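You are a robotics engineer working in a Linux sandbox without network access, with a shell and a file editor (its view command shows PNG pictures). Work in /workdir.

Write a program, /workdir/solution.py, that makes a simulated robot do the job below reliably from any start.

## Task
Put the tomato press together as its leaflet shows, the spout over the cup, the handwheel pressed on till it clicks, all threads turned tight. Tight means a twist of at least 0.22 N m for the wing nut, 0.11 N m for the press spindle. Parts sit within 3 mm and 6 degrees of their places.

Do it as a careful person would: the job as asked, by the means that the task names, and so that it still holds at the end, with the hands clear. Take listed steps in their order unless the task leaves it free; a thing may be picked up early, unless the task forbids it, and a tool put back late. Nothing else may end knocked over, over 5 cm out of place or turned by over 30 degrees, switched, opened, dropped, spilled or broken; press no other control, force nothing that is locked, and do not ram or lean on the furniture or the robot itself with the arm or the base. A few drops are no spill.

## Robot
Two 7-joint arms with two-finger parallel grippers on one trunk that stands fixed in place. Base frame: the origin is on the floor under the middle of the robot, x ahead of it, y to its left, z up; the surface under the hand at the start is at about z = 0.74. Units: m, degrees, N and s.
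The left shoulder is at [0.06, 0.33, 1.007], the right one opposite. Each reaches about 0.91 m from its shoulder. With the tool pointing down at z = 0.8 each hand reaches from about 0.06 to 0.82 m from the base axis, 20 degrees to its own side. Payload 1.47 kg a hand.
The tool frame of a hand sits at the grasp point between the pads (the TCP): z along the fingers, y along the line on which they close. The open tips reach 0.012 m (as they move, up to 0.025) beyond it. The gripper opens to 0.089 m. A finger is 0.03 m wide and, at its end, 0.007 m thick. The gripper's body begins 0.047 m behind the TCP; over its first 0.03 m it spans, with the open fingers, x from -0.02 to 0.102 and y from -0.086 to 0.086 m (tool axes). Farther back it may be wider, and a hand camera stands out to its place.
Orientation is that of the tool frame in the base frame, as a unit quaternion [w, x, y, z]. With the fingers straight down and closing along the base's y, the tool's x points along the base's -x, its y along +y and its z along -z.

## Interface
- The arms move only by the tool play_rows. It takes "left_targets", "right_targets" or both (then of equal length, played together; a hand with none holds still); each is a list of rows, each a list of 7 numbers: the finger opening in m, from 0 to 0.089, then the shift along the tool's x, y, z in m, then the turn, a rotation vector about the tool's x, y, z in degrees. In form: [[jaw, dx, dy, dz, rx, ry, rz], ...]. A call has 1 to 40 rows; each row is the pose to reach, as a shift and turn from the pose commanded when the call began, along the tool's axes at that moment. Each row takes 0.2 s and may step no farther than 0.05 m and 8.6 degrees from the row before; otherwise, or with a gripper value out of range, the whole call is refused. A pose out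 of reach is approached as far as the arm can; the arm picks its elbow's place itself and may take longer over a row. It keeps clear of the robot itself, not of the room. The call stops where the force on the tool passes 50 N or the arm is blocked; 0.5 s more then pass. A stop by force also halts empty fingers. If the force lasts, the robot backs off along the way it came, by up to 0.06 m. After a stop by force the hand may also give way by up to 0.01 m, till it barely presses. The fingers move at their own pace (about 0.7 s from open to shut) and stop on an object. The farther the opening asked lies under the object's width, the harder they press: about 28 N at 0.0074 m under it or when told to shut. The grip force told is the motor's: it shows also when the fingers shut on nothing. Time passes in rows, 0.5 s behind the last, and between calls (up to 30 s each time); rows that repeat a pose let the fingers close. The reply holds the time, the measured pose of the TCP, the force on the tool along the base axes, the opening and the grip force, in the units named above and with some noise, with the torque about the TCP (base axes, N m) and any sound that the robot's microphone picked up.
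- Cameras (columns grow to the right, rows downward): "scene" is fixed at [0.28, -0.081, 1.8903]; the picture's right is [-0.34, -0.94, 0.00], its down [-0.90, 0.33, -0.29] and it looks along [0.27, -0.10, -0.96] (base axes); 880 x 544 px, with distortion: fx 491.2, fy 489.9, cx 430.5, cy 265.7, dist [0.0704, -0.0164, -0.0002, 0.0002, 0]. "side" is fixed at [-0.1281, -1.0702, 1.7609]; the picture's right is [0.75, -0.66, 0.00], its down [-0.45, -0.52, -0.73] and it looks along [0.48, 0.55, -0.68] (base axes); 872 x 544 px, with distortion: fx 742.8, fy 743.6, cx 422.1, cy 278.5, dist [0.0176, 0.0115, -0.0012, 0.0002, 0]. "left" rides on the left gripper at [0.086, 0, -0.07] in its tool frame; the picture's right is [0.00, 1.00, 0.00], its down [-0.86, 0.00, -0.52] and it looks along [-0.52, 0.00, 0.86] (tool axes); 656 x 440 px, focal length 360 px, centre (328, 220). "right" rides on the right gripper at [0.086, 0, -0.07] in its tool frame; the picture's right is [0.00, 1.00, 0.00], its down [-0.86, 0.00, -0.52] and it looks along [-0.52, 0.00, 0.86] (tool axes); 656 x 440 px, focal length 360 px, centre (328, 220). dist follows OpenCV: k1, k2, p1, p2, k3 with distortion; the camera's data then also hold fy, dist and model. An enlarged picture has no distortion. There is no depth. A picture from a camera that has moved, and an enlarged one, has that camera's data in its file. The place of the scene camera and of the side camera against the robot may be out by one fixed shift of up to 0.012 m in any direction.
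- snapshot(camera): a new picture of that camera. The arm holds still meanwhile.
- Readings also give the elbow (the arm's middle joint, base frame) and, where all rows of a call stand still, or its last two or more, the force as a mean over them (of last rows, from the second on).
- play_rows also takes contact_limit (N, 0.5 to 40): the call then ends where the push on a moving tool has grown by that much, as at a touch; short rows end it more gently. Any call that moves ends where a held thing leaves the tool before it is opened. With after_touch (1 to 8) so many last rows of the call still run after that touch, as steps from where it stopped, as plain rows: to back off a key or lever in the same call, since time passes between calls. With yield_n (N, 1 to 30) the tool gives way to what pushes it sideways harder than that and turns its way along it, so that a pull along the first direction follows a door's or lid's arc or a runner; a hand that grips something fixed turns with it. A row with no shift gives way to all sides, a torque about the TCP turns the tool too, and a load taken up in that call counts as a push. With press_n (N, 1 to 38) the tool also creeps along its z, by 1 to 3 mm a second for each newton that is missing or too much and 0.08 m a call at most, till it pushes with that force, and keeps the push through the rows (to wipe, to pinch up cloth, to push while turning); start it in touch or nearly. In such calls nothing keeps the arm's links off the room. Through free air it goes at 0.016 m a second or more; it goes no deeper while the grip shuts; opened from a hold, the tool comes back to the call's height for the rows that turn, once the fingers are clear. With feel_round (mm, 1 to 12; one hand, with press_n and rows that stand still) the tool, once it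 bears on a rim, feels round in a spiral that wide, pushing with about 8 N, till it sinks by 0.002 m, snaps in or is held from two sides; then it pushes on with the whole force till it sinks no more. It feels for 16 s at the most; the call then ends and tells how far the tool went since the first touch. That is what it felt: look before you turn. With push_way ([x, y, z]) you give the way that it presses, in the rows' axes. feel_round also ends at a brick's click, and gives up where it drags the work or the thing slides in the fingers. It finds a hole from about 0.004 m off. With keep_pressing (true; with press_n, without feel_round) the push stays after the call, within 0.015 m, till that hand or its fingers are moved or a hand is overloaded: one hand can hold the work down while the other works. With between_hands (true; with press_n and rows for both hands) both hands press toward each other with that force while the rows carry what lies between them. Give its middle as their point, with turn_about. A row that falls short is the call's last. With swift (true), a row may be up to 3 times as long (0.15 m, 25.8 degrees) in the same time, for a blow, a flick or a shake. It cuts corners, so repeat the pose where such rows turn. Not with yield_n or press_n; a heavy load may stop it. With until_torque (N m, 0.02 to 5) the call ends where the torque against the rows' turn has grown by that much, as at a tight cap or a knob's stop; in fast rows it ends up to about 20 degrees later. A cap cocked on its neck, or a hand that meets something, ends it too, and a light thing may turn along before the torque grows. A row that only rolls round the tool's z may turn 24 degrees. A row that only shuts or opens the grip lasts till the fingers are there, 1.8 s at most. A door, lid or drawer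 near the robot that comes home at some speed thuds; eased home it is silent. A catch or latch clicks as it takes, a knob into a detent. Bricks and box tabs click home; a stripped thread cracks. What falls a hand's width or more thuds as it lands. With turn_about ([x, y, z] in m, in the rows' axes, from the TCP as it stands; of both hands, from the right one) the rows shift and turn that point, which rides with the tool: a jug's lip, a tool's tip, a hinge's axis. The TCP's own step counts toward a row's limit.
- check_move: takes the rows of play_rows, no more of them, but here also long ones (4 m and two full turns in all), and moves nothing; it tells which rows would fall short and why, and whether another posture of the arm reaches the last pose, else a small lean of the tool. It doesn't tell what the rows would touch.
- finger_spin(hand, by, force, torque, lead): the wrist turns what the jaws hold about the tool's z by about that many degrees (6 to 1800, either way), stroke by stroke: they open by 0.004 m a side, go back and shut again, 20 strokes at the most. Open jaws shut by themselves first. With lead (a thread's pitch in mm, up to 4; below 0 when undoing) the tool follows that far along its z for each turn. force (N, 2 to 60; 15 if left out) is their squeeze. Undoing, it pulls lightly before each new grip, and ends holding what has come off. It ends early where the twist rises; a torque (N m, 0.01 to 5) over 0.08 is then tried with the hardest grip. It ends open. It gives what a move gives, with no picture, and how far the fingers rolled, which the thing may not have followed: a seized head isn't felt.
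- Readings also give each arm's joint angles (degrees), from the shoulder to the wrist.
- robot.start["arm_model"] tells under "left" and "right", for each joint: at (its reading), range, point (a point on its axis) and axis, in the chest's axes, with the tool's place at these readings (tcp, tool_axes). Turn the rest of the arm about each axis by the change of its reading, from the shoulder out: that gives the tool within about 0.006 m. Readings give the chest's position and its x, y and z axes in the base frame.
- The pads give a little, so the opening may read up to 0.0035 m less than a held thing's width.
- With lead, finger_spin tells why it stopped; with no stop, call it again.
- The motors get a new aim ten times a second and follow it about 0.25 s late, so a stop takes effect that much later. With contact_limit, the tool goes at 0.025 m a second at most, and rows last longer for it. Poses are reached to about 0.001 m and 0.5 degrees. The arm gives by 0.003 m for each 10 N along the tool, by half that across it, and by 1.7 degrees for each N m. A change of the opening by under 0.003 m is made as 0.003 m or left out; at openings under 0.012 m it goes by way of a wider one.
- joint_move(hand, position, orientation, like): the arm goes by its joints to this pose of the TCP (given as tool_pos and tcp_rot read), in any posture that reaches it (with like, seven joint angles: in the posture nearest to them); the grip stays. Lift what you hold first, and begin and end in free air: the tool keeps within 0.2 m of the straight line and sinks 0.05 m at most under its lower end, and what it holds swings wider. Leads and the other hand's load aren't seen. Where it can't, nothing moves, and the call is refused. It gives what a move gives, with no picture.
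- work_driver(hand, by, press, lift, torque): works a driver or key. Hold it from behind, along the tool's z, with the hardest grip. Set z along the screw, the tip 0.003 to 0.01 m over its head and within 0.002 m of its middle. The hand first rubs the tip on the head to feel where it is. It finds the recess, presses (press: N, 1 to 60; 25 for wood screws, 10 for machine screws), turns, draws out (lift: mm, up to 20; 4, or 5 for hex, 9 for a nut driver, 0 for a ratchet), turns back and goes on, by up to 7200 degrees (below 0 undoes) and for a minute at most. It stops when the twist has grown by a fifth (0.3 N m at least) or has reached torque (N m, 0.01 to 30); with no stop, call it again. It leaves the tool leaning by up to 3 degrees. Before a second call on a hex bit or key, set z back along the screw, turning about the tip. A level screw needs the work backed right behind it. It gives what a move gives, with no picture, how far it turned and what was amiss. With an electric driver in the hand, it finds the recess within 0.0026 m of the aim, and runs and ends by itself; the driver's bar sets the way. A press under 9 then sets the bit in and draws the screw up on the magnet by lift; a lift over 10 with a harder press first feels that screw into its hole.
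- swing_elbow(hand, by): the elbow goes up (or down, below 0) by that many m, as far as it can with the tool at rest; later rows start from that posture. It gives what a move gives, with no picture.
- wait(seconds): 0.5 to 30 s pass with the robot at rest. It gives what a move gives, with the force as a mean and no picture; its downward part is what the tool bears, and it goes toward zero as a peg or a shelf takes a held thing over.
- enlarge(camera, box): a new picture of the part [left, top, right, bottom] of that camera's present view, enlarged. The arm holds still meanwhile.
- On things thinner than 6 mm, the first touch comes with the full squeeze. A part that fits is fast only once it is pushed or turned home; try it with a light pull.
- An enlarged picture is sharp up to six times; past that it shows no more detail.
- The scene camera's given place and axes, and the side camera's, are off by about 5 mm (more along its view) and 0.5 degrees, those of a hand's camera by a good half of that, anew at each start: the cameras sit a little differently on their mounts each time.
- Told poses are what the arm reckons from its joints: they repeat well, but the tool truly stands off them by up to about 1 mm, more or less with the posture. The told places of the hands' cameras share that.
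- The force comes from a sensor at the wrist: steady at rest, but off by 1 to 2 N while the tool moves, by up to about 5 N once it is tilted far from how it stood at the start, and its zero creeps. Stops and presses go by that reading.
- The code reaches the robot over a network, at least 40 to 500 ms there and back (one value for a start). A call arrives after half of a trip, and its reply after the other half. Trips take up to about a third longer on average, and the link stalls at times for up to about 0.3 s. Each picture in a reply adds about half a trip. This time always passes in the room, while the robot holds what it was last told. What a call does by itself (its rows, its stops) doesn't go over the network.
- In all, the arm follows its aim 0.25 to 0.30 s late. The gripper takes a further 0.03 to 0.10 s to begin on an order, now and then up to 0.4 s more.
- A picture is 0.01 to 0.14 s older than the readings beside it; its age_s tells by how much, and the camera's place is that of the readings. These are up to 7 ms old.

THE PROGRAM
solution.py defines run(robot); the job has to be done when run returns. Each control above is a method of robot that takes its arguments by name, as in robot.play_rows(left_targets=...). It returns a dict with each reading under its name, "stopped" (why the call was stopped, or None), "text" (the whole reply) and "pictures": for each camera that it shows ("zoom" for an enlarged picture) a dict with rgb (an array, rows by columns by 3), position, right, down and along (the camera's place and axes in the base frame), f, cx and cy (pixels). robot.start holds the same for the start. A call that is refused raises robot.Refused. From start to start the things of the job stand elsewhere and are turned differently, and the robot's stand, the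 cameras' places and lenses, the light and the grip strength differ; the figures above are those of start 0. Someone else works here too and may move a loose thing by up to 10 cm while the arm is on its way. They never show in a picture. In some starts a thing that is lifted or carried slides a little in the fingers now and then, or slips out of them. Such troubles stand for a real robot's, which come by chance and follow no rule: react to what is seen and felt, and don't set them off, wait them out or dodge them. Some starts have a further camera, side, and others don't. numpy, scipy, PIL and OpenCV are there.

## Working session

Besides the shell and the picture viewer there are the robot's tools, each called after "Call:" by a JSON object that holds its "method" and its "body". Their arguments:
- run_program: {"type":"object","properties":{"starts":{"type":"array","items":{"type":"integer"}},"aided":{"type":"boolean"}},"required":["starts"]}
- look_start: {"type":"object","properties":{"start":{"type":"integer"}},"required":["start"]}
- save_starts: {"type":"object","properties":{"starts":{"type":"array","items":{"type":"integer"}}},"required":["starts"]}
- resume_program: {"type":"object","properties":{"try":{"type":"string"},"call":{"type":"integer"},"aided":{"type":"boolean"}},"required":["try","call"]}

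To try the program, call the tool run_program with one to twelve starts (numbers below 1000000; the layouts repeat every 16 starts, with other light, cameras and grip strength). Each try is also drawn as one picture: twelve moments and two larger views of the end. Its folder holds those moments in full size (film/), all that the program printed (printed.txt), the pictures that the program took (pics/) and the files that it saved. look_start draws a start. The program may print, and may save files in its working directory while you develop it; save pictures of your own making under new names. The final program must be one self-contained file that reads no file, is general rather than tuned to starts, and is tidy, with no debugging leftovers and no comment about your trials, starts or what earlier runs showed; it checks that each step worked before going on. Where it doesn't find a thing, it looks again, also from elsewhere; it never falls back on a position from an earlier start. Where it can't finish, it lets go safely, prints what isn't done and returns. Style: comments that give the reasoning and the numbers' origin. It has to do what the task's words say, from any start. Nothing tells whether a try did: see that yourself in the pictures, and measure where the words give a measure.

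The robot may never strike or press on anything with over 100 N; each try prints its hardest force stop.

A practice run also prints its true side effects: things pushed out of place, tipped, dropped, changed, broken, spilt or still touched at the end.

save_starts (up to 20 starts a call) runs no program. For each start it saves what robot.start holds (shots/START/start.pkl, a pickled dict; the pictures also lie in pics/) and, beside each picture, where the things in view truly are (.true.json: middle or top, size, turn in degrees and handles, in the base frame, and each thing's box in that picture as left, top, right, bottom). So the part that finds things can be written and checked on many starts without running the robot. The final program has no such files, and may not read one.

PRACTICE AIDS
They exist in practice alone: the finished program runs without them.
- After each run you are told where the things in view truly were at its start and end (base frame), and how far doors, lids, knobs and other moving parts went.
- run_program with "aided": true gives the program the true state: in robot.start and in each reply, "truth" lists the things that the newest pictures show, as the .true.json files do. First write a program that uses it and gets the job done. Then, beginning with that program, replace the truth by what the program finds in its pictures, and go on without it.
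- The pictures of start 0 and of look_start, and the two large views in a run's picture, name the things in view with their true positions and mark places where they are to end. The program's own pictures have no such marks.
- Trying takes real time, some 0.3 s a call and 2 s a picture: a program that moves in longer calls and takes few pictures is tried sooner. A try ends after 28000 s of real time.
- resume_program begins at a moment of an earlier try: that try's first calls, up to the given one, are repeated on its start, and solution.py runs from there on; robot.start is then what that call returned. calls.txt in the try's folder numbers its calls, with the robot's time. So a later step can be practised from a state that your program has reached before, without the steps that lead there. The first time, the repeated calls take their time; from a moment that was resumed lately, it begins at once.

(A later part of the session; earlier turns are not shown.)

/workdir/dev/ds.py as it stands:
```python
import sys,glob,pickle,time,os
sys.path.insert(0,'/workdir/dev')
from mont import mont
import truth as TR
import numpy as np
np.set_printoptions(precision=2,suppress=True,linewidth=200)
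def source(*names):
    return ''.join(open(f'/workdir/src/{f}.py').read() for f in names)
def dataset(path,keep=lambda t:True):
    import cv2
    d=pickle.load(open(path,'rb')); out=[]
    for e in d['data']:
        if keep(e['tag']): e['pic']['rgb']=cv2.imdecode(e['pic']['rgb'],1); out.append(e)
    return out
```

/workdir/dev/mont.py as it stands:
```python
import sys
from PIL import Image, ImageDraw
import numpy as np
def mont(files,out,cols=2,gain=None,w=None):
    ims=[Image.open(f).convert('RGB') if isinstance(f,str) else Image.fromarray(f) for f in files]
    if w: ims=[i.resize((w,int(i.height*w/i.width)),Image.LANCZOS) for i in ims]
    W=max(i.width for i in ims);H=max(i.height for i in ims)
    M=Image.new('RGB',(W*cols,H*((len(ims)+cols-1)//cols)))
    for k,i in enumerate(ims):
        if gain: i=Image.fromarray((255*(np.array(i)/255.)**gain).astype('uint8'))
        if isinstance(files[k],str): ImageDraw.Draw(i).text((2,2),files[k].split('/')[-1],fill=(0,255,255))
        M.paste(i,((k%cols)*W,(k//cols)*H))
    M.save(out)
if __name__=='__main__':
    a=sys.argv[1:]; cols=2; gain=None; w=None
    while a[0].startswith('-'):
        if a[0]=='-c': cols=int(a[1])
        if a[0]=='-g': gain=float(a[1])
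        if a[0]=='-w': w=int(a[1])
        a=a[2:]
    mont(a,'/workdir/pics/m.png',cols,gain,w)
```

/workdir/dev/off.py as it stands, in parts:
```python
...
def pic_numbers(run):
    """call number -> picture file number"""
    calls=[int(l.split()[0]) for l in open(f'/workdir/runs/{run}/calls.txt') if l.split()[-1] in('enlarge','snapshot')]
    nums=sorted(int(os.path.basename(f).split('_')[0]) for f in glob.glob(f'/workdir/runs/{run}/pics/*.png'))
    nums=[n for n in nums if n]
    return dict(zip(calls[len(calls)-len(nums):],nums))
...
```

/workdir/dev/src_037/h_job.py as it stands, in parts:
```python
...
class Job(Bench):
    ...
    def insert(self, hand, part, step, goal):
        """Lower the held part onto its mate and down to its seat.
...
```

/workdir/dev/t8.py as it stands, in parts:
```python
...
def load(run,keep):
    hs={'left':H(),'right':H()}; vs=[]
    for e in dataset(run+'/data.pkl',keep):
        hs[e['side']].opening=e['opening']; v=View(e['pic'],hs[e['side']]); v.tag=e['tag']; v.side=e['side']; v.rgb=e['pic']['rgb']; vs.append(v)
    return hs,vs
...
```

```bash
cd /workdir; cat runs/037_start124/printed.txt; head -5 runs/037_start124/calls.txt; wc -l runs/037_start124/calls.txt; ls runs/037_start124/pics | sort -n | awk -F_ '{print $1}' | uniq | tail -3; python3 - <<'E'
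import sys; sys.path.insert(0,'/workdir/dev')
from off import *
for run in ('037_start124','037_start126'):
    m=pic_numbers(run); print(run)
    for c in sorted(m):
        if c>600:
            p=json.load(open(sorted(glob.glob(f'/workdir/runs/{run}/pics/{m[c]:03d}_*.json'))[0]))
            print(c,m[c],np.round(p['position'],3),end=' | ')
    print()
E
```

```text
Trouble: the jaws closed to 25 mm on the washer.
Trouble: the jaws closed to 20 mm on the washer.
Trouble: the jaws closed to 20 mm on the washer.
Trouble: the jaws closed to 24 mm on the washer.
Trouble: neither hand finds a way to take the washer.
Trouble: neither hand finds a way to take the washer.
Trouble: the jaws closed to 24 mm on the washer.
Giving up: 6 tries have failed. Not done: washer, wing nut, wing nut, spindle, handwheel.
1 1.1 s play_rows
2 2.1 s play_rows
3 6.2 s joint_move
4 10.1 s joint_move
5 15.3 s play_rows
1009 runs/037_start124/calls.txt
1058
1064
1068
037_start124
607 666 [ 0.62 -0.23  0.91] | 622 681 [ 0.56 -0.01  1.18] | 625 684 [0.7  0.09 1.2 ] | 628 687 [0.66 0.25 1.18] | 634 693 [ 0.56 -0.26  0.93] | 637 696 [ 0.62 -0.17  0.93] | 640 699 [ 0.53 -0.13  0.93] | 645 705 [ 0.63 -0.3   1.07] | 646 706 [ 0.63 -0.3   1.07] | 647 707 [ 0.63 -0.3   1.07] | 648 708 [ 0.63 -0.3   1.07] | 652 712 [ 0.57 -0.07  1.07] | 653 713 [ 0.57 -0.07  1.07] | 654 714 [ 0.57 -0.07  1.07] | 655 715 [ 0.57 -0.07  1.07] | 659 719 [ 0.54 -0.31  0.93] | 662 722 [ 0.6  -0.23  0.93] | 665 725 [ 0.51 -0.18  0.93] | 673 734 [ 0.57 -0.3   0.91] | 684 745 [ 0.58 -0.3   0.91] | 688 749 [0.73 0.18 1.08] | 694 755 [0.73 0.17 1.06] | 703 764 [0.68 0.14 1.11] | 707 768 [0.71 0.27 1.11] | 713 774 [ 0.54 -0.31  0.93] | 716 778 [ 0.6  -0.23  0.93] | 722 784 [ 0.51 -0.18  0.93] | 726 788 [ 0.6  -0.35  1.07] | 727 789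 [ 0.6  -0.35  1.07] | 728 790 [ 0.6  -0.35  1.07] | 729 791 [ 0.6  -0.35  1.07] | 733 795 [ 0.56 -0.12  1.07] | 734 796 [ 0.56 -0.12  1.07] | 735 797 [ 0.56 -0.12  1.07] | 736 798 [ 0.56 -0.12  1.07] | 741 803 [0.48 0.23 1.19] | 742 804 [0.48 0.23 1.19] | 743 805 [0.48 0.23 1.19] | 744 806 [0.48 0.23 1.19] | 747 809 [0.78 0.23 1.19] | 748 810 [0.78 0.23 1.19] | 749 811 [0.78 0.23 1.19] | 750 812 [0.78 0.23 1.19] | 753 815 [0.78 0.49 1.19] | 754 816 [0.78 0.49 1.19] | 755 817 [0.78 0.49 1.19] | 756 818 [0.78 0.49 1.19] | 759 821 [0.48 0.49 1.19] | 760 822 [0.48 0.49 1.19] | 761 823 [0.48 0.49 1.19] | 762 824 [0.48 0.49 1.19] | 767 829 [ 0.48 -0.01  1.19] | 768 830 [ 0.48 -0.01  1.19] | 769 831 [ 0.48 -0.01  1.19] | 770 832 [ 0.48 -0.01  1.19] | 773 835 [ 0.78 -0.    1.19] | 774 836 [ 0.78 -0.    1.19] | 775 837 [ 0.78 -0.    1.19] | 776 838 [ 0.78 -0.    1.19] | 779 841 [ 0.78 -0.26  1.19] | 780 842 [ 0.78 -0.26  1.19] | 781 843 [ 0.78 -0.26  1.19] | 782 845 [ 0.78 -0.26  1.19] | 785 848 [ 0.48 -0.27  1.19] | 786 849 [ 0.48 -0.27  1.19] | 787 850 [ 0.48 -0.27  1.19] | 788 851 [ 0.48 -0.27  1.19] | 792 855 [ 0.76 -0.3   0.91] | 795 858 [ 0.82 -0.22  0.91] | 801 864 [ 0.73 -0.16  0.91] | 805 868 [ 0.76 -0.3   0.91] | 808 871 [ 0.83 -0.22  0.91] | 811 874 [ 0.74 -0.16  0.91] | 816 879 [ 0.78 -0.25  0.91] | 835 899 [ 0.56 -0.01  1.18] | 838 902 [0.7  0.09 1.2 ] | 841 905 [0.65 0.25 1.18] | 847 911 [ 0.76 -0.29  0.91] | 850 914 [ 0.83 -0.22  0.91] | 853 917 [ 0.74 -0.16  0.91] | 857 921 [ 0.75 -0.13  0.87] | 874 939 [ 0.56 -0.01  1.18] | 877 942 [0.7  0.09 1.2 ] | 882 947 [0.66 0.25 1.18] | 888 953 [ 0.76 -0.29  0.91] | 891 956 [ 0.83 -0.22  0.91] | 894 959 [ 0.74 -0.16  0.91] | 899 964 [ 0.8  -0.23  0.92] | 916 982 [ 0.56 -0.01  1.18] | 919 985 [0.7  0.09 1.2 ] | 922 988 [0.65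 0.25 1.18] | 928 994 [ 0.76 -0.29  0.91] | 931 997 [ 0.82 -0.22  0.91] | 934 1000 [ 0.74 -0.16  0.91] | 947 1013 [ 0.56 -0.01  1.18] | 950 1016 [0.7  0.09 1.2 ] | 953 1019 [0.65 0.25 1.18] | 959 1025 [ 0.76 -0.29  0.91] | 962 1029 [ 0.83 -0.22  0.91] | 965 1032 [ 0.74 -0.16  0.91] | 975 1042 [ 0.56 -0.01  1.18] | 978 1045 [0.7  0.09 1.2 ] | 981 1048 [0.65 0.25 1.18] | 988 1055 [ 0.76 -0.3   0.91] | 991 1058 [ 0.83 -0.22  0.91] | 997 1064 [ 0.74 -0.16  0.91] | 1001 1068 [ 0.68 -0.19  0.89] | 
037_start126
601 657 [ 0.57 -0.26  0.93] | 604 660 [ 0.62 -0.17  0.93] | 607 663 [ 0.53 -0.13  0.93] | 615 672 [ 0.64 -0.2   0.9 ] | 630 687 [ 0.56 -0.01  1.18] | 633 690 [0.7  0.09 1.2 ] | 636 693 [0.66 0.25 1.18] | 642 699 [ 0.57 -0.26  0.93] | 645 702 [ 0.62 -0.17  0.93] | 648 705 [ 0.53 -0.13  0.93] | 653 710 [ 0.63 -0.29  1.07] | 654 711 [ 0.63 -0.29  1.07] | 655 712 [ 0.63 -0.29  1.07] | 656 713 [ 0.63 -0.29  1.07] | 660 718 [ 0.57 -0.06  1.07] | 661 719 [ 0.57 -0.06  1.07] | 662 720 [ 0.57 -0.06  1.07] | 663 721 [ 0.57 -0.06  1.07] | 667 725 [ 0.56 -0.31  0.93] | 670 728 [ 0.63 -0.23  0.93] | 673 731 [ 0.54 -0.18  0.93] | 681 740 [ 0.64 -0.23  0.91] | 692 751 [ 0.64 -0.23  0.91] | 696 755 [0.73 0.2  1.1 ] | 705 764 [0.68 0.14 1.11] | 709 768 [0.71 0.27 1.11] | 715 774 [ 0.56 -0.31  0.94] | 718 777 [ 0.63 -0.23  0.93] | 724 783 [ 0.54 -0.18  0.94] | 728 788 [ 0.62 -0.35  1.07] | 729 789 [ 0.62 -0.35  1.07] | 730 790 [ 0.62 -0.35  1.07] | 731 791 [ 0.62 -0.35  1.07] | 735 795 [ 0.58 -0.12  1.07] | 736 796 [ 0.58 -0.12  1.07] | 737 797 [ 0.58 -0.12  1.07] | 738 798 [ 0.58 -0.12  1.07] | 742 802 [ 0.65 -0.39  0.91] | 745 805 [ 0.73 -0.32  0.91] | 748 808 [ 0.65 -0.25  0.91] | 753 813 [ 0.58 -0.39  0.87] | 772 832 [ 0.56 -0.01  1.18] | 775 836 [0.7  0.09 1.2 ] | 778 839 [0.65 0.25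 1.18] | 784 845 [ 0.65 -0.39  0.91] | 787 848 [ 0.73 -0.32  0.91] | 790 851 [ 0.65 -0.25  0.91] | 794 855 [ 0.65 -0.28  0.92] | 809 870 [ 0.56 -0.01  1.18] | 812 873 [0.7  0.09 1.2 ] | 815 876 [0.65 0.26 1.18] | 822 884 [ 0.65 -0.39  0.91] | 825 887 [ 0.73 -0.32  0.91] | 828 890 [ 0.65 -0.25  0.91] | 834 896 [ 0.67 -0.25  0.89] | 853 915 [ 0.56 -0.01  1.18] | 856 918 [0.7  0.09 1.2 ] | 859 921 [0.65 0.25 1.18] | 865 927 [ 0.65 -0.39  0.91] | 868 931 [ 0.73 -0.32  0.91] | 871 934 [ 0.64 -0.25  0.91] | 878 941 [ 0.64 -0.25  0.89] | 897 960 [ 0.56 -0.01  1.18] | 900 963 [0.7  0.09 1.2 ] | 903 966 [0.66 0.25 1.18] | 909 972 [ 0.65 -0.39  0.91] | 912 975 [ 0.73 -0.32  0.91] | 915 978 [ 0.65 -0.25  0.91] | 921 985 [ 0.71 -0.26  0.89] | 943 1007 [ 0.56 -0.01  1.18] | 946 1010 [0.7  0.09 1.2 ] | 949 1013 [0.65 0.26 1.18] | 955 1019 [ 0.65 -0.39  0.91] | 958 1022 [ 0.73 -0.32  0.91] | 961 1025 [ 0.64 -0.25  0.91] | 966 1031 [ 0.66 -0.39  0.89] | 
```

View /workdir/runs/037_start124/film.png

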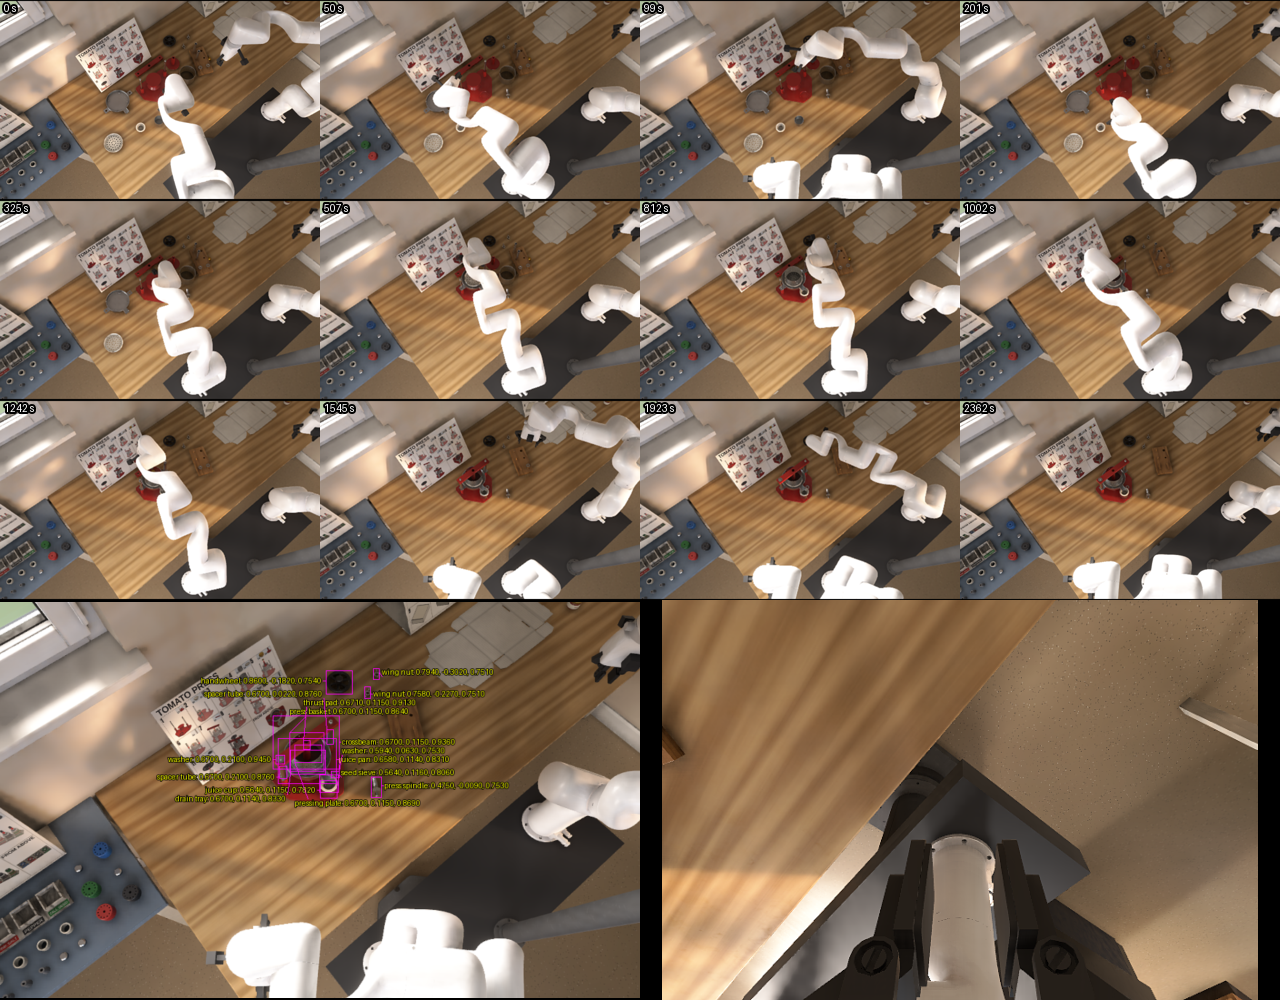

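```bash
cd /workdir/runs; sed -n 600,624p 037_start124/calls.txt | tr '\n' ';'; echo; sed -n 612,632p 037_start126/calls.txt | tr '\n' ';'; python3 ../dev/mont.py -c 3 -w 440 037_start124/pics/666_zoom.png 037_start124/pics/681_zoom.png 037_start124/pics/879_zoom.png 037_start126/pics/672_zoom.png 037_start126/pics/687_zoom.png 037_start126/pics/813_zoom.png; cat 037_start124/pics/666_zoom.json; echo; cat 037_start126/pics/672_zoom.json; cd ..; cat dev/t6.py; grep -h -A6 'plan washer' runs/035_start11[37]/log.txt | grep -E 'plan|gripped|skim'
```

```text
600 1409.3 s play_rows;601 1412.2 s joint_move;602 1414.1 s play_rows;603 1415.7 s play_rows;604 1438.5 s play_rows;605 1466.0 s play_rows;606 1467.2 s play_rows;607 1467.5 s enlarge;608 1469.1 s play_rows;609 1470.5 s play_rows;610 1471.9 s play_rows;611 1474.9 s play_rows;612 1477.9 s play_rows;613 1479.3 s play_rows;614 1480.5 s play_rows;615 1482.4 s play_rows;616 1483.6 s play_rows;617 1485.4 s play_rows;618 1487.0 s play_rows;619 1492.3 s play_rows;620 1493.7 s play_rows;621 1495.7 s play_rows;622 1496.1 s enlarge;623 1500.9 s play_rows;624 1502.0 s play_rows;
612 1456.3 s play_rows;613 1483.8 s play_rows;614 1484.9 s play_rows;615 1485.1 s enlarge;616 1486.5 s play_rows;617 1487.8 s play_rows;618 1489.0 s play_rows;619 1492.2 s play_rows;620 1495.0 s play_rows;621 1496.4 s play_rows;622 1497.5 s play_rows;623 1499.2 s play_rows;624 1500.3 s play_rows;625 1502.0 s play_rows;626 1503.5 s play_rows;627 1508.6 s play_rows;628 1510.7 s play_rows;629 1512.4 s play_rows;630 1512.5 s enlarge;631 1517.1 s play_rows;632 1518.3 s play_rows;{"position": [0.6233, -0.2326, 0.9047], "right": [-0.523, -0.8524, 0.002], "down": [-0.7312, 0.4498, 0.5129], "along": [-0.4381, 0.2667, -0.8584], "f": 2141.3, "cx": 333.9, "cy": 225.9, "age_s":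 0.033}
{"position": [0.638, -0.1983, 0.9043], "right": [-0.1087, -0.9941, 0.0015], "down": [-0.8519, 0.0939, 0.5151], "along": [-0.5123, 0.0547, -0.8571], "f": 2128.3, "cx": 336.9, "cy": 214.1, "age_s": 0.044}import sys; sys.path.insert(0,'/workdir/dev')
from ds import *
exec(source('a_math','b_arm','c_vision','d_parts','e_plan','f_hand','g_find','h_job'))
log=lambda *a:0
K={'juice cup':CUP,'seed sieve':SIEVE,'juice pan':PAN,'drain tray':TRAY,'press basket':BASKET,'pressing plate':PLATE,'thrust pad':PAD,'spacer tube':TUBE,'crossbeam':BEAM,'washer':WASHER,'wing nut':NUT,'press spindle':SPINDLE,'handwheel':WHEEL}
class R: start=pickle.load(open('/workdir/shots/0/start.pkl','rb'))
def world(l):
    B=TR.BASE[l]-([8,0] if l in(12,14) else 0); hs=[Hand(R,'left'),Hand(R,'right')]
    for h in hs: h.to_world=upright(*-B)
    P=[Part(BASE,np.eye(4)),Part(LEAFLET,upright(*{0:(164,87,0,1),1:(164,115,0,3.7),2:(165,96),3:(169,76),4:(169,167),5:(179,155,0,1),6:(182,91),7:(173,129),8:(177,102,0,1),9:(171,102,0,-2),10:(165,108,0,-4.7),11:(171,100),12:(172,90),13:(172,100),14:(173,109),15:(176,72,0,-1)}.get(l,(175,115))))]
    for n,c,y,t in TR.layout(l):
        k=K[n]; x,yy=c[:2]-B; F=upright(x,yy)@k.usual
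        if k is PAN: F=upright(x,yy,0,y+90)@upright(12.5)
        if k is BEAM: F=upright(x,yy,0,y+90)
        if k is NUT: F=upright(x,yy,0,y)
        if k is SPINDLE: F=upright(x,yy,0,y-90)@k.usual
        if k is PAD and t: F=upright(x,yy,0,-113)@k.lying(38)
        P.append(Part(k,F))
        if k is WASHER: ry=y+90
    m=np.mean([p.pose[:3,3] for p in P if p.kind is WASHER],0); P.append(Part(RACK,upright(m[0],m[1],0,ry)@upright(54.5)))
    return hs,P
def d(m):
    t=m.start@m.grip.tool; return '%s%.1f/t%d'%(m.hand.side[0],m.cost,180-lean_of(t))
for l in map(int,sys.argv[2:] if __name__=="__main__" else []):
    hs,P=world(l); t=time.time(); o=f'{l}:'
    for s in STEPS:
        k=s.kind; g=upright(*s.place); e=s.entry-s.drop+10
        p=[p for p in P if p.kind is k and not p.mounted][0]; oth=[q for q in P if q is not p]; t1=time.time()
        if sys.argv[1]=='all' or k.name[:4] in sys.argv[1]:
            gs=[raised(g,s.drop)@upright(yaw=a) for a in (range(0,180,15) if k is NUT else [0])]
            o+=' '+k.name[:4]+':'
            for _ in range(3):
                m=plan_next(hs,p,gs,e,oth); o+=d(m) if m else 'NONE'
                if not m or not m.aside: break
                o+=('[y%d %s]'%(m.grip.tool[1,3],m.drag) if m.drag else '')+'>'; p.pose=m.goal
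        p.pose=g; p.mounted=True
        if time.time()-t1>4: o+='(%ds)'%(time.time()-t1)
    print(o,flush=True)
[634]  plan washer right cost 4.0 tilt 20/20 at [ 3.  0. 24.] goal [  0.  94. 210.] lean 0
[647]   gripped 24.9 G 27.5 (want 25) miss [-0.6  0.  -0.1] force [ 1.1 -0.2  0.3]
[677]  plan washer right cost 1.7 tilt 0/0 at [ 0.  0. 22.] goal [  0. -94. 210.] lean 0
[689]   gripped 24.9 G 27.8 (want 25) miss [-0.2  0.   0.5] force [ 1.  -0.1  0.7]
[585]  plan washer right cost 4.1 tilt 20/20 at [ 3.  0. 24.] goal [  0.  94. 210.] lean 0
[600]   gripped 24.8 G 27.8 (want 25) miss [-0. -0. -0.] force [ 1.  -0.5 -0.1]
[630]  plan washer right cost 1.7 tilt 0/0 at [ 0.  0. 22.] goal [  0. -94. 210.] lean 0
[642]   gripped 24.8 G 27.8 (want 25) miss [ 0.1  0.  -0.3] force [ 0.7 -0.4 -0.5]
```

View /workdir/pics/m.png

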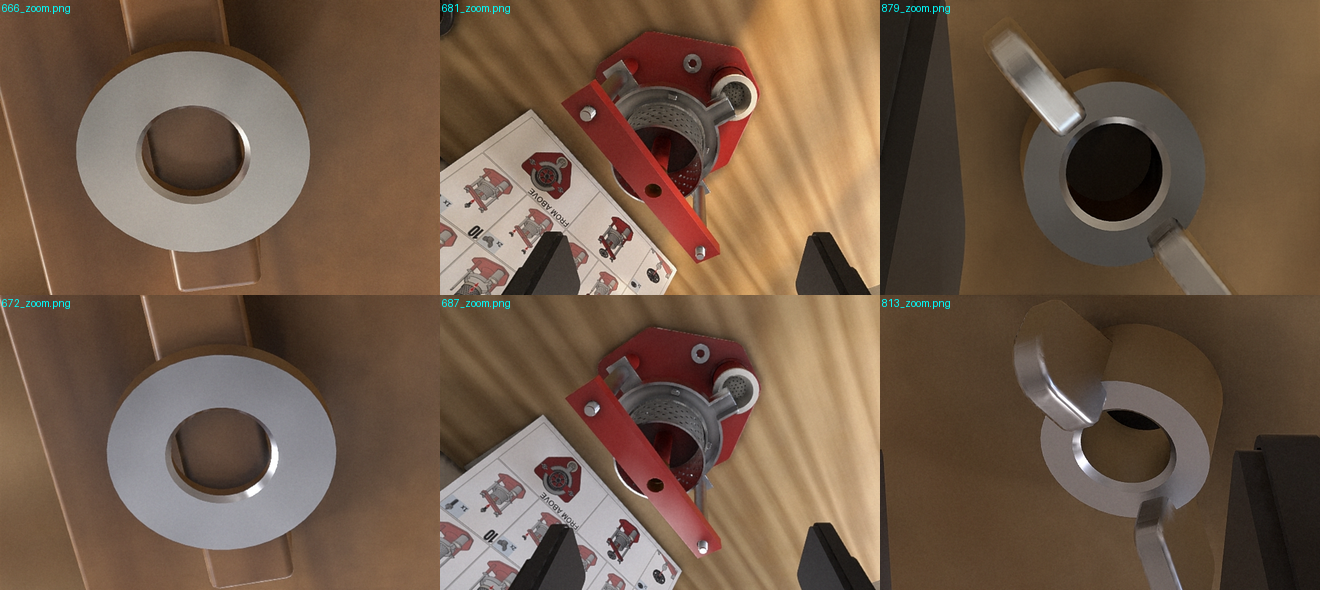

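```bash
cd /workdir; cat dev/x11.py; grep -v travel runs/034_start96/log.txt | cut -c1-160 | head -70; python3 dev/t6.py wash 0 1 2 3 4 5 6 7 8 9 10 11 12 13 14 15
```

```text
# washer pinch variants
def experiment(job, robot, st):
    hand = job.hands[1]
    hand.set_jaws(36); hand.go(raised(hand.pose, 35), pace=8)
    part = min((p for p in job.parts if p.kind is WASHER and not p.mounted), key=lambda p: p.pose[2, 3])
    part.pose[2, 3] = 0
    def G(): return float(hand.reply['right_gripper_force'])
    grip = [g for g in WASHER.grips if g.skims][0]
    for press, target, tilt in VARIANTS:
        try:
            hand.set_jaws(31)
            def tool_of(frame):
                return upright(*frame[:3, 3]) @ upright(z=1.5) @ tool_turn(hand.bearing(frame[:3, 3]), tilt) @ pose((12 * (tilt > 0), 0, -tip_length(25)))
            hand.settle(raised(tool_of(part.pose), LIFT), within=1)
            view = hand.close_up(apply(part.pose, WASHER.edges[:, :3]), 15)
            sweep = Sweep([view], part.middle, 25, 1.0)
            frame, share = best_fit(fit_resting([view], WASHER, f, (2, 1.2, 0.7, 0.4)) for _, f in sweep.peaks(WASHER.edges, [np.eye(4)], 3, 3))
            part.pose = frame; tool = tool_of(frame)
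            log('VAR', press, target, tilt, 'share', share, frame[:3, 3])
            hand.settle(raised(tool, 4))
            hand.move(raised(tool, -4), pace=0.6, contact_limit=2)
            z0 = hand.pose[2, 3]
            log('  touch', (hand.pose - tool)[:3, 3], hand.force)
            if press:
                hand.rest(5, **hand.pushing(press)); log('  pressed', hand.pose[2, 3] - z0, hand.force)
            hand.jaws = target
            hand.rest(5, **(hand.pushing(press) if press else {}))
            log('  closed', hand.opening, 'G', G(), 'dz', hand.pose[2, 3] - z0, hand.force)
            hand.move(raised(tool, 25), pace=3, hold=2)
            log('  lifted', hand.opening, 'G', G(), hand.force)
            v = hand.close_up(apply(hand.pose @ inv(tool) @ frame, WASHER.edges[:, :3]), 15); shot(v, WASHER, hand.pose @ inv(tool) @ frame, 'held')
            log('  truth', [(t['centre'], t['tilt']) for t in robot.last.get('truth', []) if 'washer' in t['name']])
            a = hand.pose
            hand.move(shifted(a, (0, 60, 30)), shifted(a, (0, 0, 60)) @ upright(yaw=40), a, pace=30, hold=2)
            log('  carried', hand.opening, 'G', G())
            hand.move(raised(tool, 0.5), pace=3, hold=2)
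        except Trouble as e:
            log('  FAIL', e)
        hand.set_jaws(31); hand.go(raised(tool, LIFT), pace=8)
VARIANTS = [(0, 24, 0), (5, 17, 0), (10, 17, 0), (5, 23, 0), (5, 24, 0), (0, 23, 0), (15, 22, 0), (5, 23, 12), (5, 17, 12)]
[773] VAR 0 24 0 share 0.99 [-202.23 -194.35    0.  ]
[777]   touch [ 0.51  0.23 -2.22] [0.2 0.  0.9]
[778]   closed 24.8 G 2.7 dz 0.2 [0.3 0.2 0.9]
[779]   lifted 24.8 G 2.6 [ 0.1  0.2 -0.2]
[780]   truth [([0.417, -0.429, 0.768], 180), ([0.491, -0.601, 0.772], 0)]
[781]   carried 24.8 G 3.6
[788] VAR 5 17 0 share 0.99 [-203.09 -194.37    0.  ]
[792]   touch [ 0.06 -0.24 -2.02] [0.4 0.3 0.4]
[793]   pressed -0.1 [-1.5  0.6  5.2]
[794]   closed 24.8 G 21.9 dz 0.5 [-0.6 -1.   4.7]
[795] STOP stopped in row 3 (right hand): the held thing left the tool; the commanded pose is now the measured one [0.4 0.4 0.3]
[795] stopped in row 3 (right hand): the held thing left the tool; the commanded pose  of 11 at [-204. -194.   30.]
[795]   FAIL the part slipped out of the right hand
[800] VAR 10 17 0 share 0.99 [-201.86 -191.45    0.  ]
[804]   touch [ 0.34  0.64 -2.12] [-0.3  0.   0.6]
[805]   pressed -0.1 [-3.9  1.1 10.2]
[806]   closed 24.8 G 21.1 dz 0.2 [-1.6  0.7  9.8]
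[807] STOP stopped in row 5 (right hand): the held thing left the tool; the commanded pose is now the measured one [ 0.  -0.1 -0.4]
[807] stopped in row 5 (right hand): the held thing left the tool; the commanded pose  of 11 at [-202. -191.   32.]
[807]   FAIL the part slipped out of the right hand
[812] VAR 5 23 0 share 0.99 [-201.85 -187.23    0.  ]
[816]   touch [ 0.03 -0.19 -2.12] [-0.1 -0.2  0.6]
[817]   pressed 0.0 [-2.   0.2  5.2]
[818]   closed 24.8 G 17.6 dz 0.2 [-1.2  0.   5.1]
[819]   lifted 24.8 G 18.0 [ 0.2 -0.2  0. ]
[820]   truth [([0.417, -0.422, 0.767], 180), ([0.491, -0.601, 0.772], 0)]
[821]   carried 24.8 G 18.1
[827] VAR 5 24 0 share 0.99 [-202.64 -187.05    0.  ]
[831]   touch [ 0.03 -0.06 -2.12] [0.  0.3 0.2]
[832]   pressed -0.1 [-2.   0.8  5. ]
[833]   closed 24.8 G 3.9 dz 0.2 [0.8 0.7 3.6]
[834]   lifted 24.8 G 4.1 [0.3 0.1 0.5]
[835]   truth [([0.416, -0.423, 0.766], 180), ([0.491, -0.601, 0.772], 0)]
[836]   carried 24.8 G 4.3
[842] VAR 0 23 0 share 0.97 [-203.41 -186.67    0.  ]
[846]   touch [ 0.3  -0.14 -1.92] [-0.2  0.   0.3]
[847] STOP stopped in row 5 (right hand): the held thing left the tool; the commanded pose is now the measured one [ 0.  -0.1  2. ]
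[847] stopped in row 5 (right hand): the held thing left the tool; the commanded pose  of 5 at [-203. -187.   27.]
[847]   FAIL the part slipped out of the right hand
[852] VAR 15 22 0 share 0.99 [-203.33 -185.44    0.  ]
[856]   touch [-0.19  0.03 -2.12] [-0.2  0.2  0.6]
[857]   pressed -0.2 [-6.   1.6 15.4]
[858]   closed 24.8 G 17.9 dz 0.2 [-5.3  1.5 16.8]
[859]   lifted 24.8 G 18.6 [0.  0.  0.2]
[860]   truth [([0.415, -0.421, 0.762], 180), ([0.491, -0.601, 0.772], 0)]
[861]   carried 24.8 G 18.5
[867] VAR 5 23 12 share 0.99 [-203.39 -185.48    0.  ]
[871]   touch [ 0.01  0.   -1.37] [0.3 1.  0.3]
[872]   pressed 0.0 [-1.5  1.   5.3]
[873]   closed 24.3 G 16.7 dz 0.3 [-1.2  1.5  5.2]
[874] STOP stopped in row 3 (right hand): the held thing left the tool; the commanded pose is now the measured one [0.5 0.6 0.4]
[874] stopped in row 3 (right hand): the held thing left the tool; the commanded pose  of 11 at [-197. -187.   33.]
[874]   FAIL the part slipped out of the right hand
[880] VAR 5 17 12 share 0.97 [-202.98 -187.89    0.  ]
[884]   touch [-0.09 -0.25 -1.47] [0.8 0.7 0.4]
[885]   pressed 0.0 [0.  1.1 3.3]
[886] STOP stopped in row 3 (right hand): the held thing left the tool; the commanded pose is now the measured one [0.4 0.7 1.5]
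[886] stopped in row 3 (right hand): the held thing left the tool; the commanded pose  of 5 at [-196. -190.   29.]
[886]   FAIL the part slipped out of the right hand
[888] END real 1000.39 cpu 1.59
0: wash:r1.7/t0 wash:r1.7/t0
1: wash:r4.1/t19 wash:r1.7/t0
2: wash:r1.7/t0 wash:r1.7/t0
3: wash:r2.8/t9 wash:r1.7/t0
4: wash:r1.7/t0 wash:r1.7/t0
5: wash:r4.1/t19 wash:r1.7/t0
6: wash:r4.4/t20 wash:r1.7/t0
7: wash:r4.3/t20 wash:r1.7/t0
8: wash:r1.7/t0 wash:r1.7/t0
9: wash:r2.8/t9 wash:r1.7/t0
10: wash:r3.9/t9 wash:r1.7/t0
11: wash:r3.6/t9 wash:r1.7/t0
12: wash:l2.9/t9(4s) wash:l2.8/t9(4s)
13: wash:r4.3/t20 wash:r1.7/t0
14: wash:l2.5/t0(4s) wash:r2.8/t9
15: wash:r2.8/t9 wash:r1.7/t0
```

```bash
cd /workdir; grep -h 'seen washer' runs/03[345]_start*/log.txt | awk '{print $5, $(NF-4), $(NF-3),$(NF-2),$(NF-1),$NF}' | sort | head -40; echo; grep -h 'mounted washer' runs/03[035]_start*/log.txt | awk '{print $5}' | sort | tr '\n' ' '; cat dev/x10.py
```

```text
0.05 foot [ -40.7 -208.8 30.8]
0.07 foot [ -10.4 -178.1 30.8]
0.08 24.6 foot [-79.9 -45.3 12.8]
0.09 foot [ 92. -63.7 0.3]
0.17 25.4 foot [13.6 51.9 11.3]
0.21 foot [ -46.9 -298.3 30.8]
0.21 foot [25.2 36.7 10. ]
0.22 foot [21.3 59.8 22. ]
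0.25 [ 33.1 -105.8 10. ]
0.34 22.7 foot [-199.1 -236.2 0.4]
0.36 24.1 foot [-30.4 -41.8 13.4]
0.37 25.7 foot [33.8 57.9 21.8]
0.37 foot [ 61.3 -165.1 -1.7]
0.38 24.4 foot [12.3 54.7 8.9]
0.39 26.4 foot [-105.4 -36.2 30.2]
0.39 foot [ 62.5 -166.1 0.4]
0.40 foot [-74.5 -11.5 21. ]
0.40 foot [15.9 76. 11. ]
0.42 [ -12.3 -489.3 1. ]
0.42 foot [ -24.4 -476. 0.1]
0.42 foot [ -24.5 -476. 0.3]
0.43 foot [ -24.6 -475.9 0.5]
0.43 foot [ -24.9 -476.2 0.4]
0.45 foot [ -12.3 -489.1 1.2]
0.79 [ -90.1 -289.2 0. ]
0.81 [ -89.9 -290.5 0. ]
0.82 [ -90.1 -290.3 0. ]
0.84 foot [-202.7 -190.5 -0. ]
0.85 foot [ -72.4 -354. 20.9]
0.86 [ 112.1 -286.1 0. ]
0.87 0.0 foot [-101. -327.3 30.8]
0.88 foot [ -72.8 -306.7 30.8]
0.89 foot [ -94.3 -380.3 30.8]
0.91 [ -22.6 -239.6 0. ]
0.91 [ 112.1 -285.8 -0. ]
0.91 foot [ -77. -306. 30.8]
0.91 foot [ -85.9 -368.7 30.8]
0.92 [ -52. -255.2 0. ]
0.92 [ -54. -260.8 -0. ]
0.92 [ -54. -260.9 -0. ]

0.69 0.72 0.85 0.87 0.87 0.87 0.87 0.87 0.87 0.87 0.87 0.88 0.88 0.88 0.88 0.88 0.88 0.88 0.88 0.88 0.88 0.88 0.88 0.89 0.89 0.90 0.90 0.91 0.97 0.97 0.98 0.98 0.98 0.98 0.99 0.99 0.99 0.99 0.99 0.99 0.99 1.00 1.00 1.00 1.00 # drop stress: chosen parts are dropped on their first carry; threads are only started
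def drop_on_way(hand, travel, row):
    play = hand.play; count = [0]
    def dropping(rows, **o):
        rows = list(rows)
        if count[0] + len(rows) <= row: count[0] += len(rows); return play(rows, **o)
        k = row - count[0]; rows = (rows + rows[-1:] * 3)[:k + 3]
        t = [[(hand.jaws if i < k else min(OPEN, hand.opening + 8)) / 1000, *np.divide(r[:3], 1000), *r[3:]] for i, r in enumerate(rows)]
        hand.jaws = t[-1][0] * 1000
        hand.read(hand.robot.play_rows(**{f'{hand.side}_targets': np.array(t).tolist()}))
        raise Trouble(f'DROP row {row} at {hand.pose[:3, 3].round()}')
    hand.play = dropping
    try: travel(); hand.rest(30)
    finally: del hand.play
def experiment(job, robot, st):
    start = int(os.getcwd().split('start')[-1]); rng = np.random.default_rng(start)
    drops = set(DROPS(start, rng)); log('DROPS', sorted(drops))
    carry = job.carry
    def carrying(hand, part, goal):
        if _I[0] in drops and not job.in_hand[0].aside:
            drops.discard(_I[0]); tool = goal @ inv(job.held)
            n = len(hand.route(tool, job.obstacles(part)))
            drop_on_way(hand, lambda: hand.travel(tool, job.obstacles(part)), int(rng.integers(1, max(2, int(0.8 * n)))))
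        return carry(hand, part, goal)
    job.carry = carrying
    if st and not isinstance(st['step'], int): drops.discard(_I[0]); job.recover()
    for i in range(_I[0], min(15, LAST + 1)):
        save(job, i); job.persist(job.mount, STEPS[i])
    log('put together')
def DROPS(start, rng):
    return [10, 11, 12, 13, 14] + ([] if start % 3 == 0 else [6, 7 + start % 2] if start % 3 == 1 else [0, 5, 6, 7])
```

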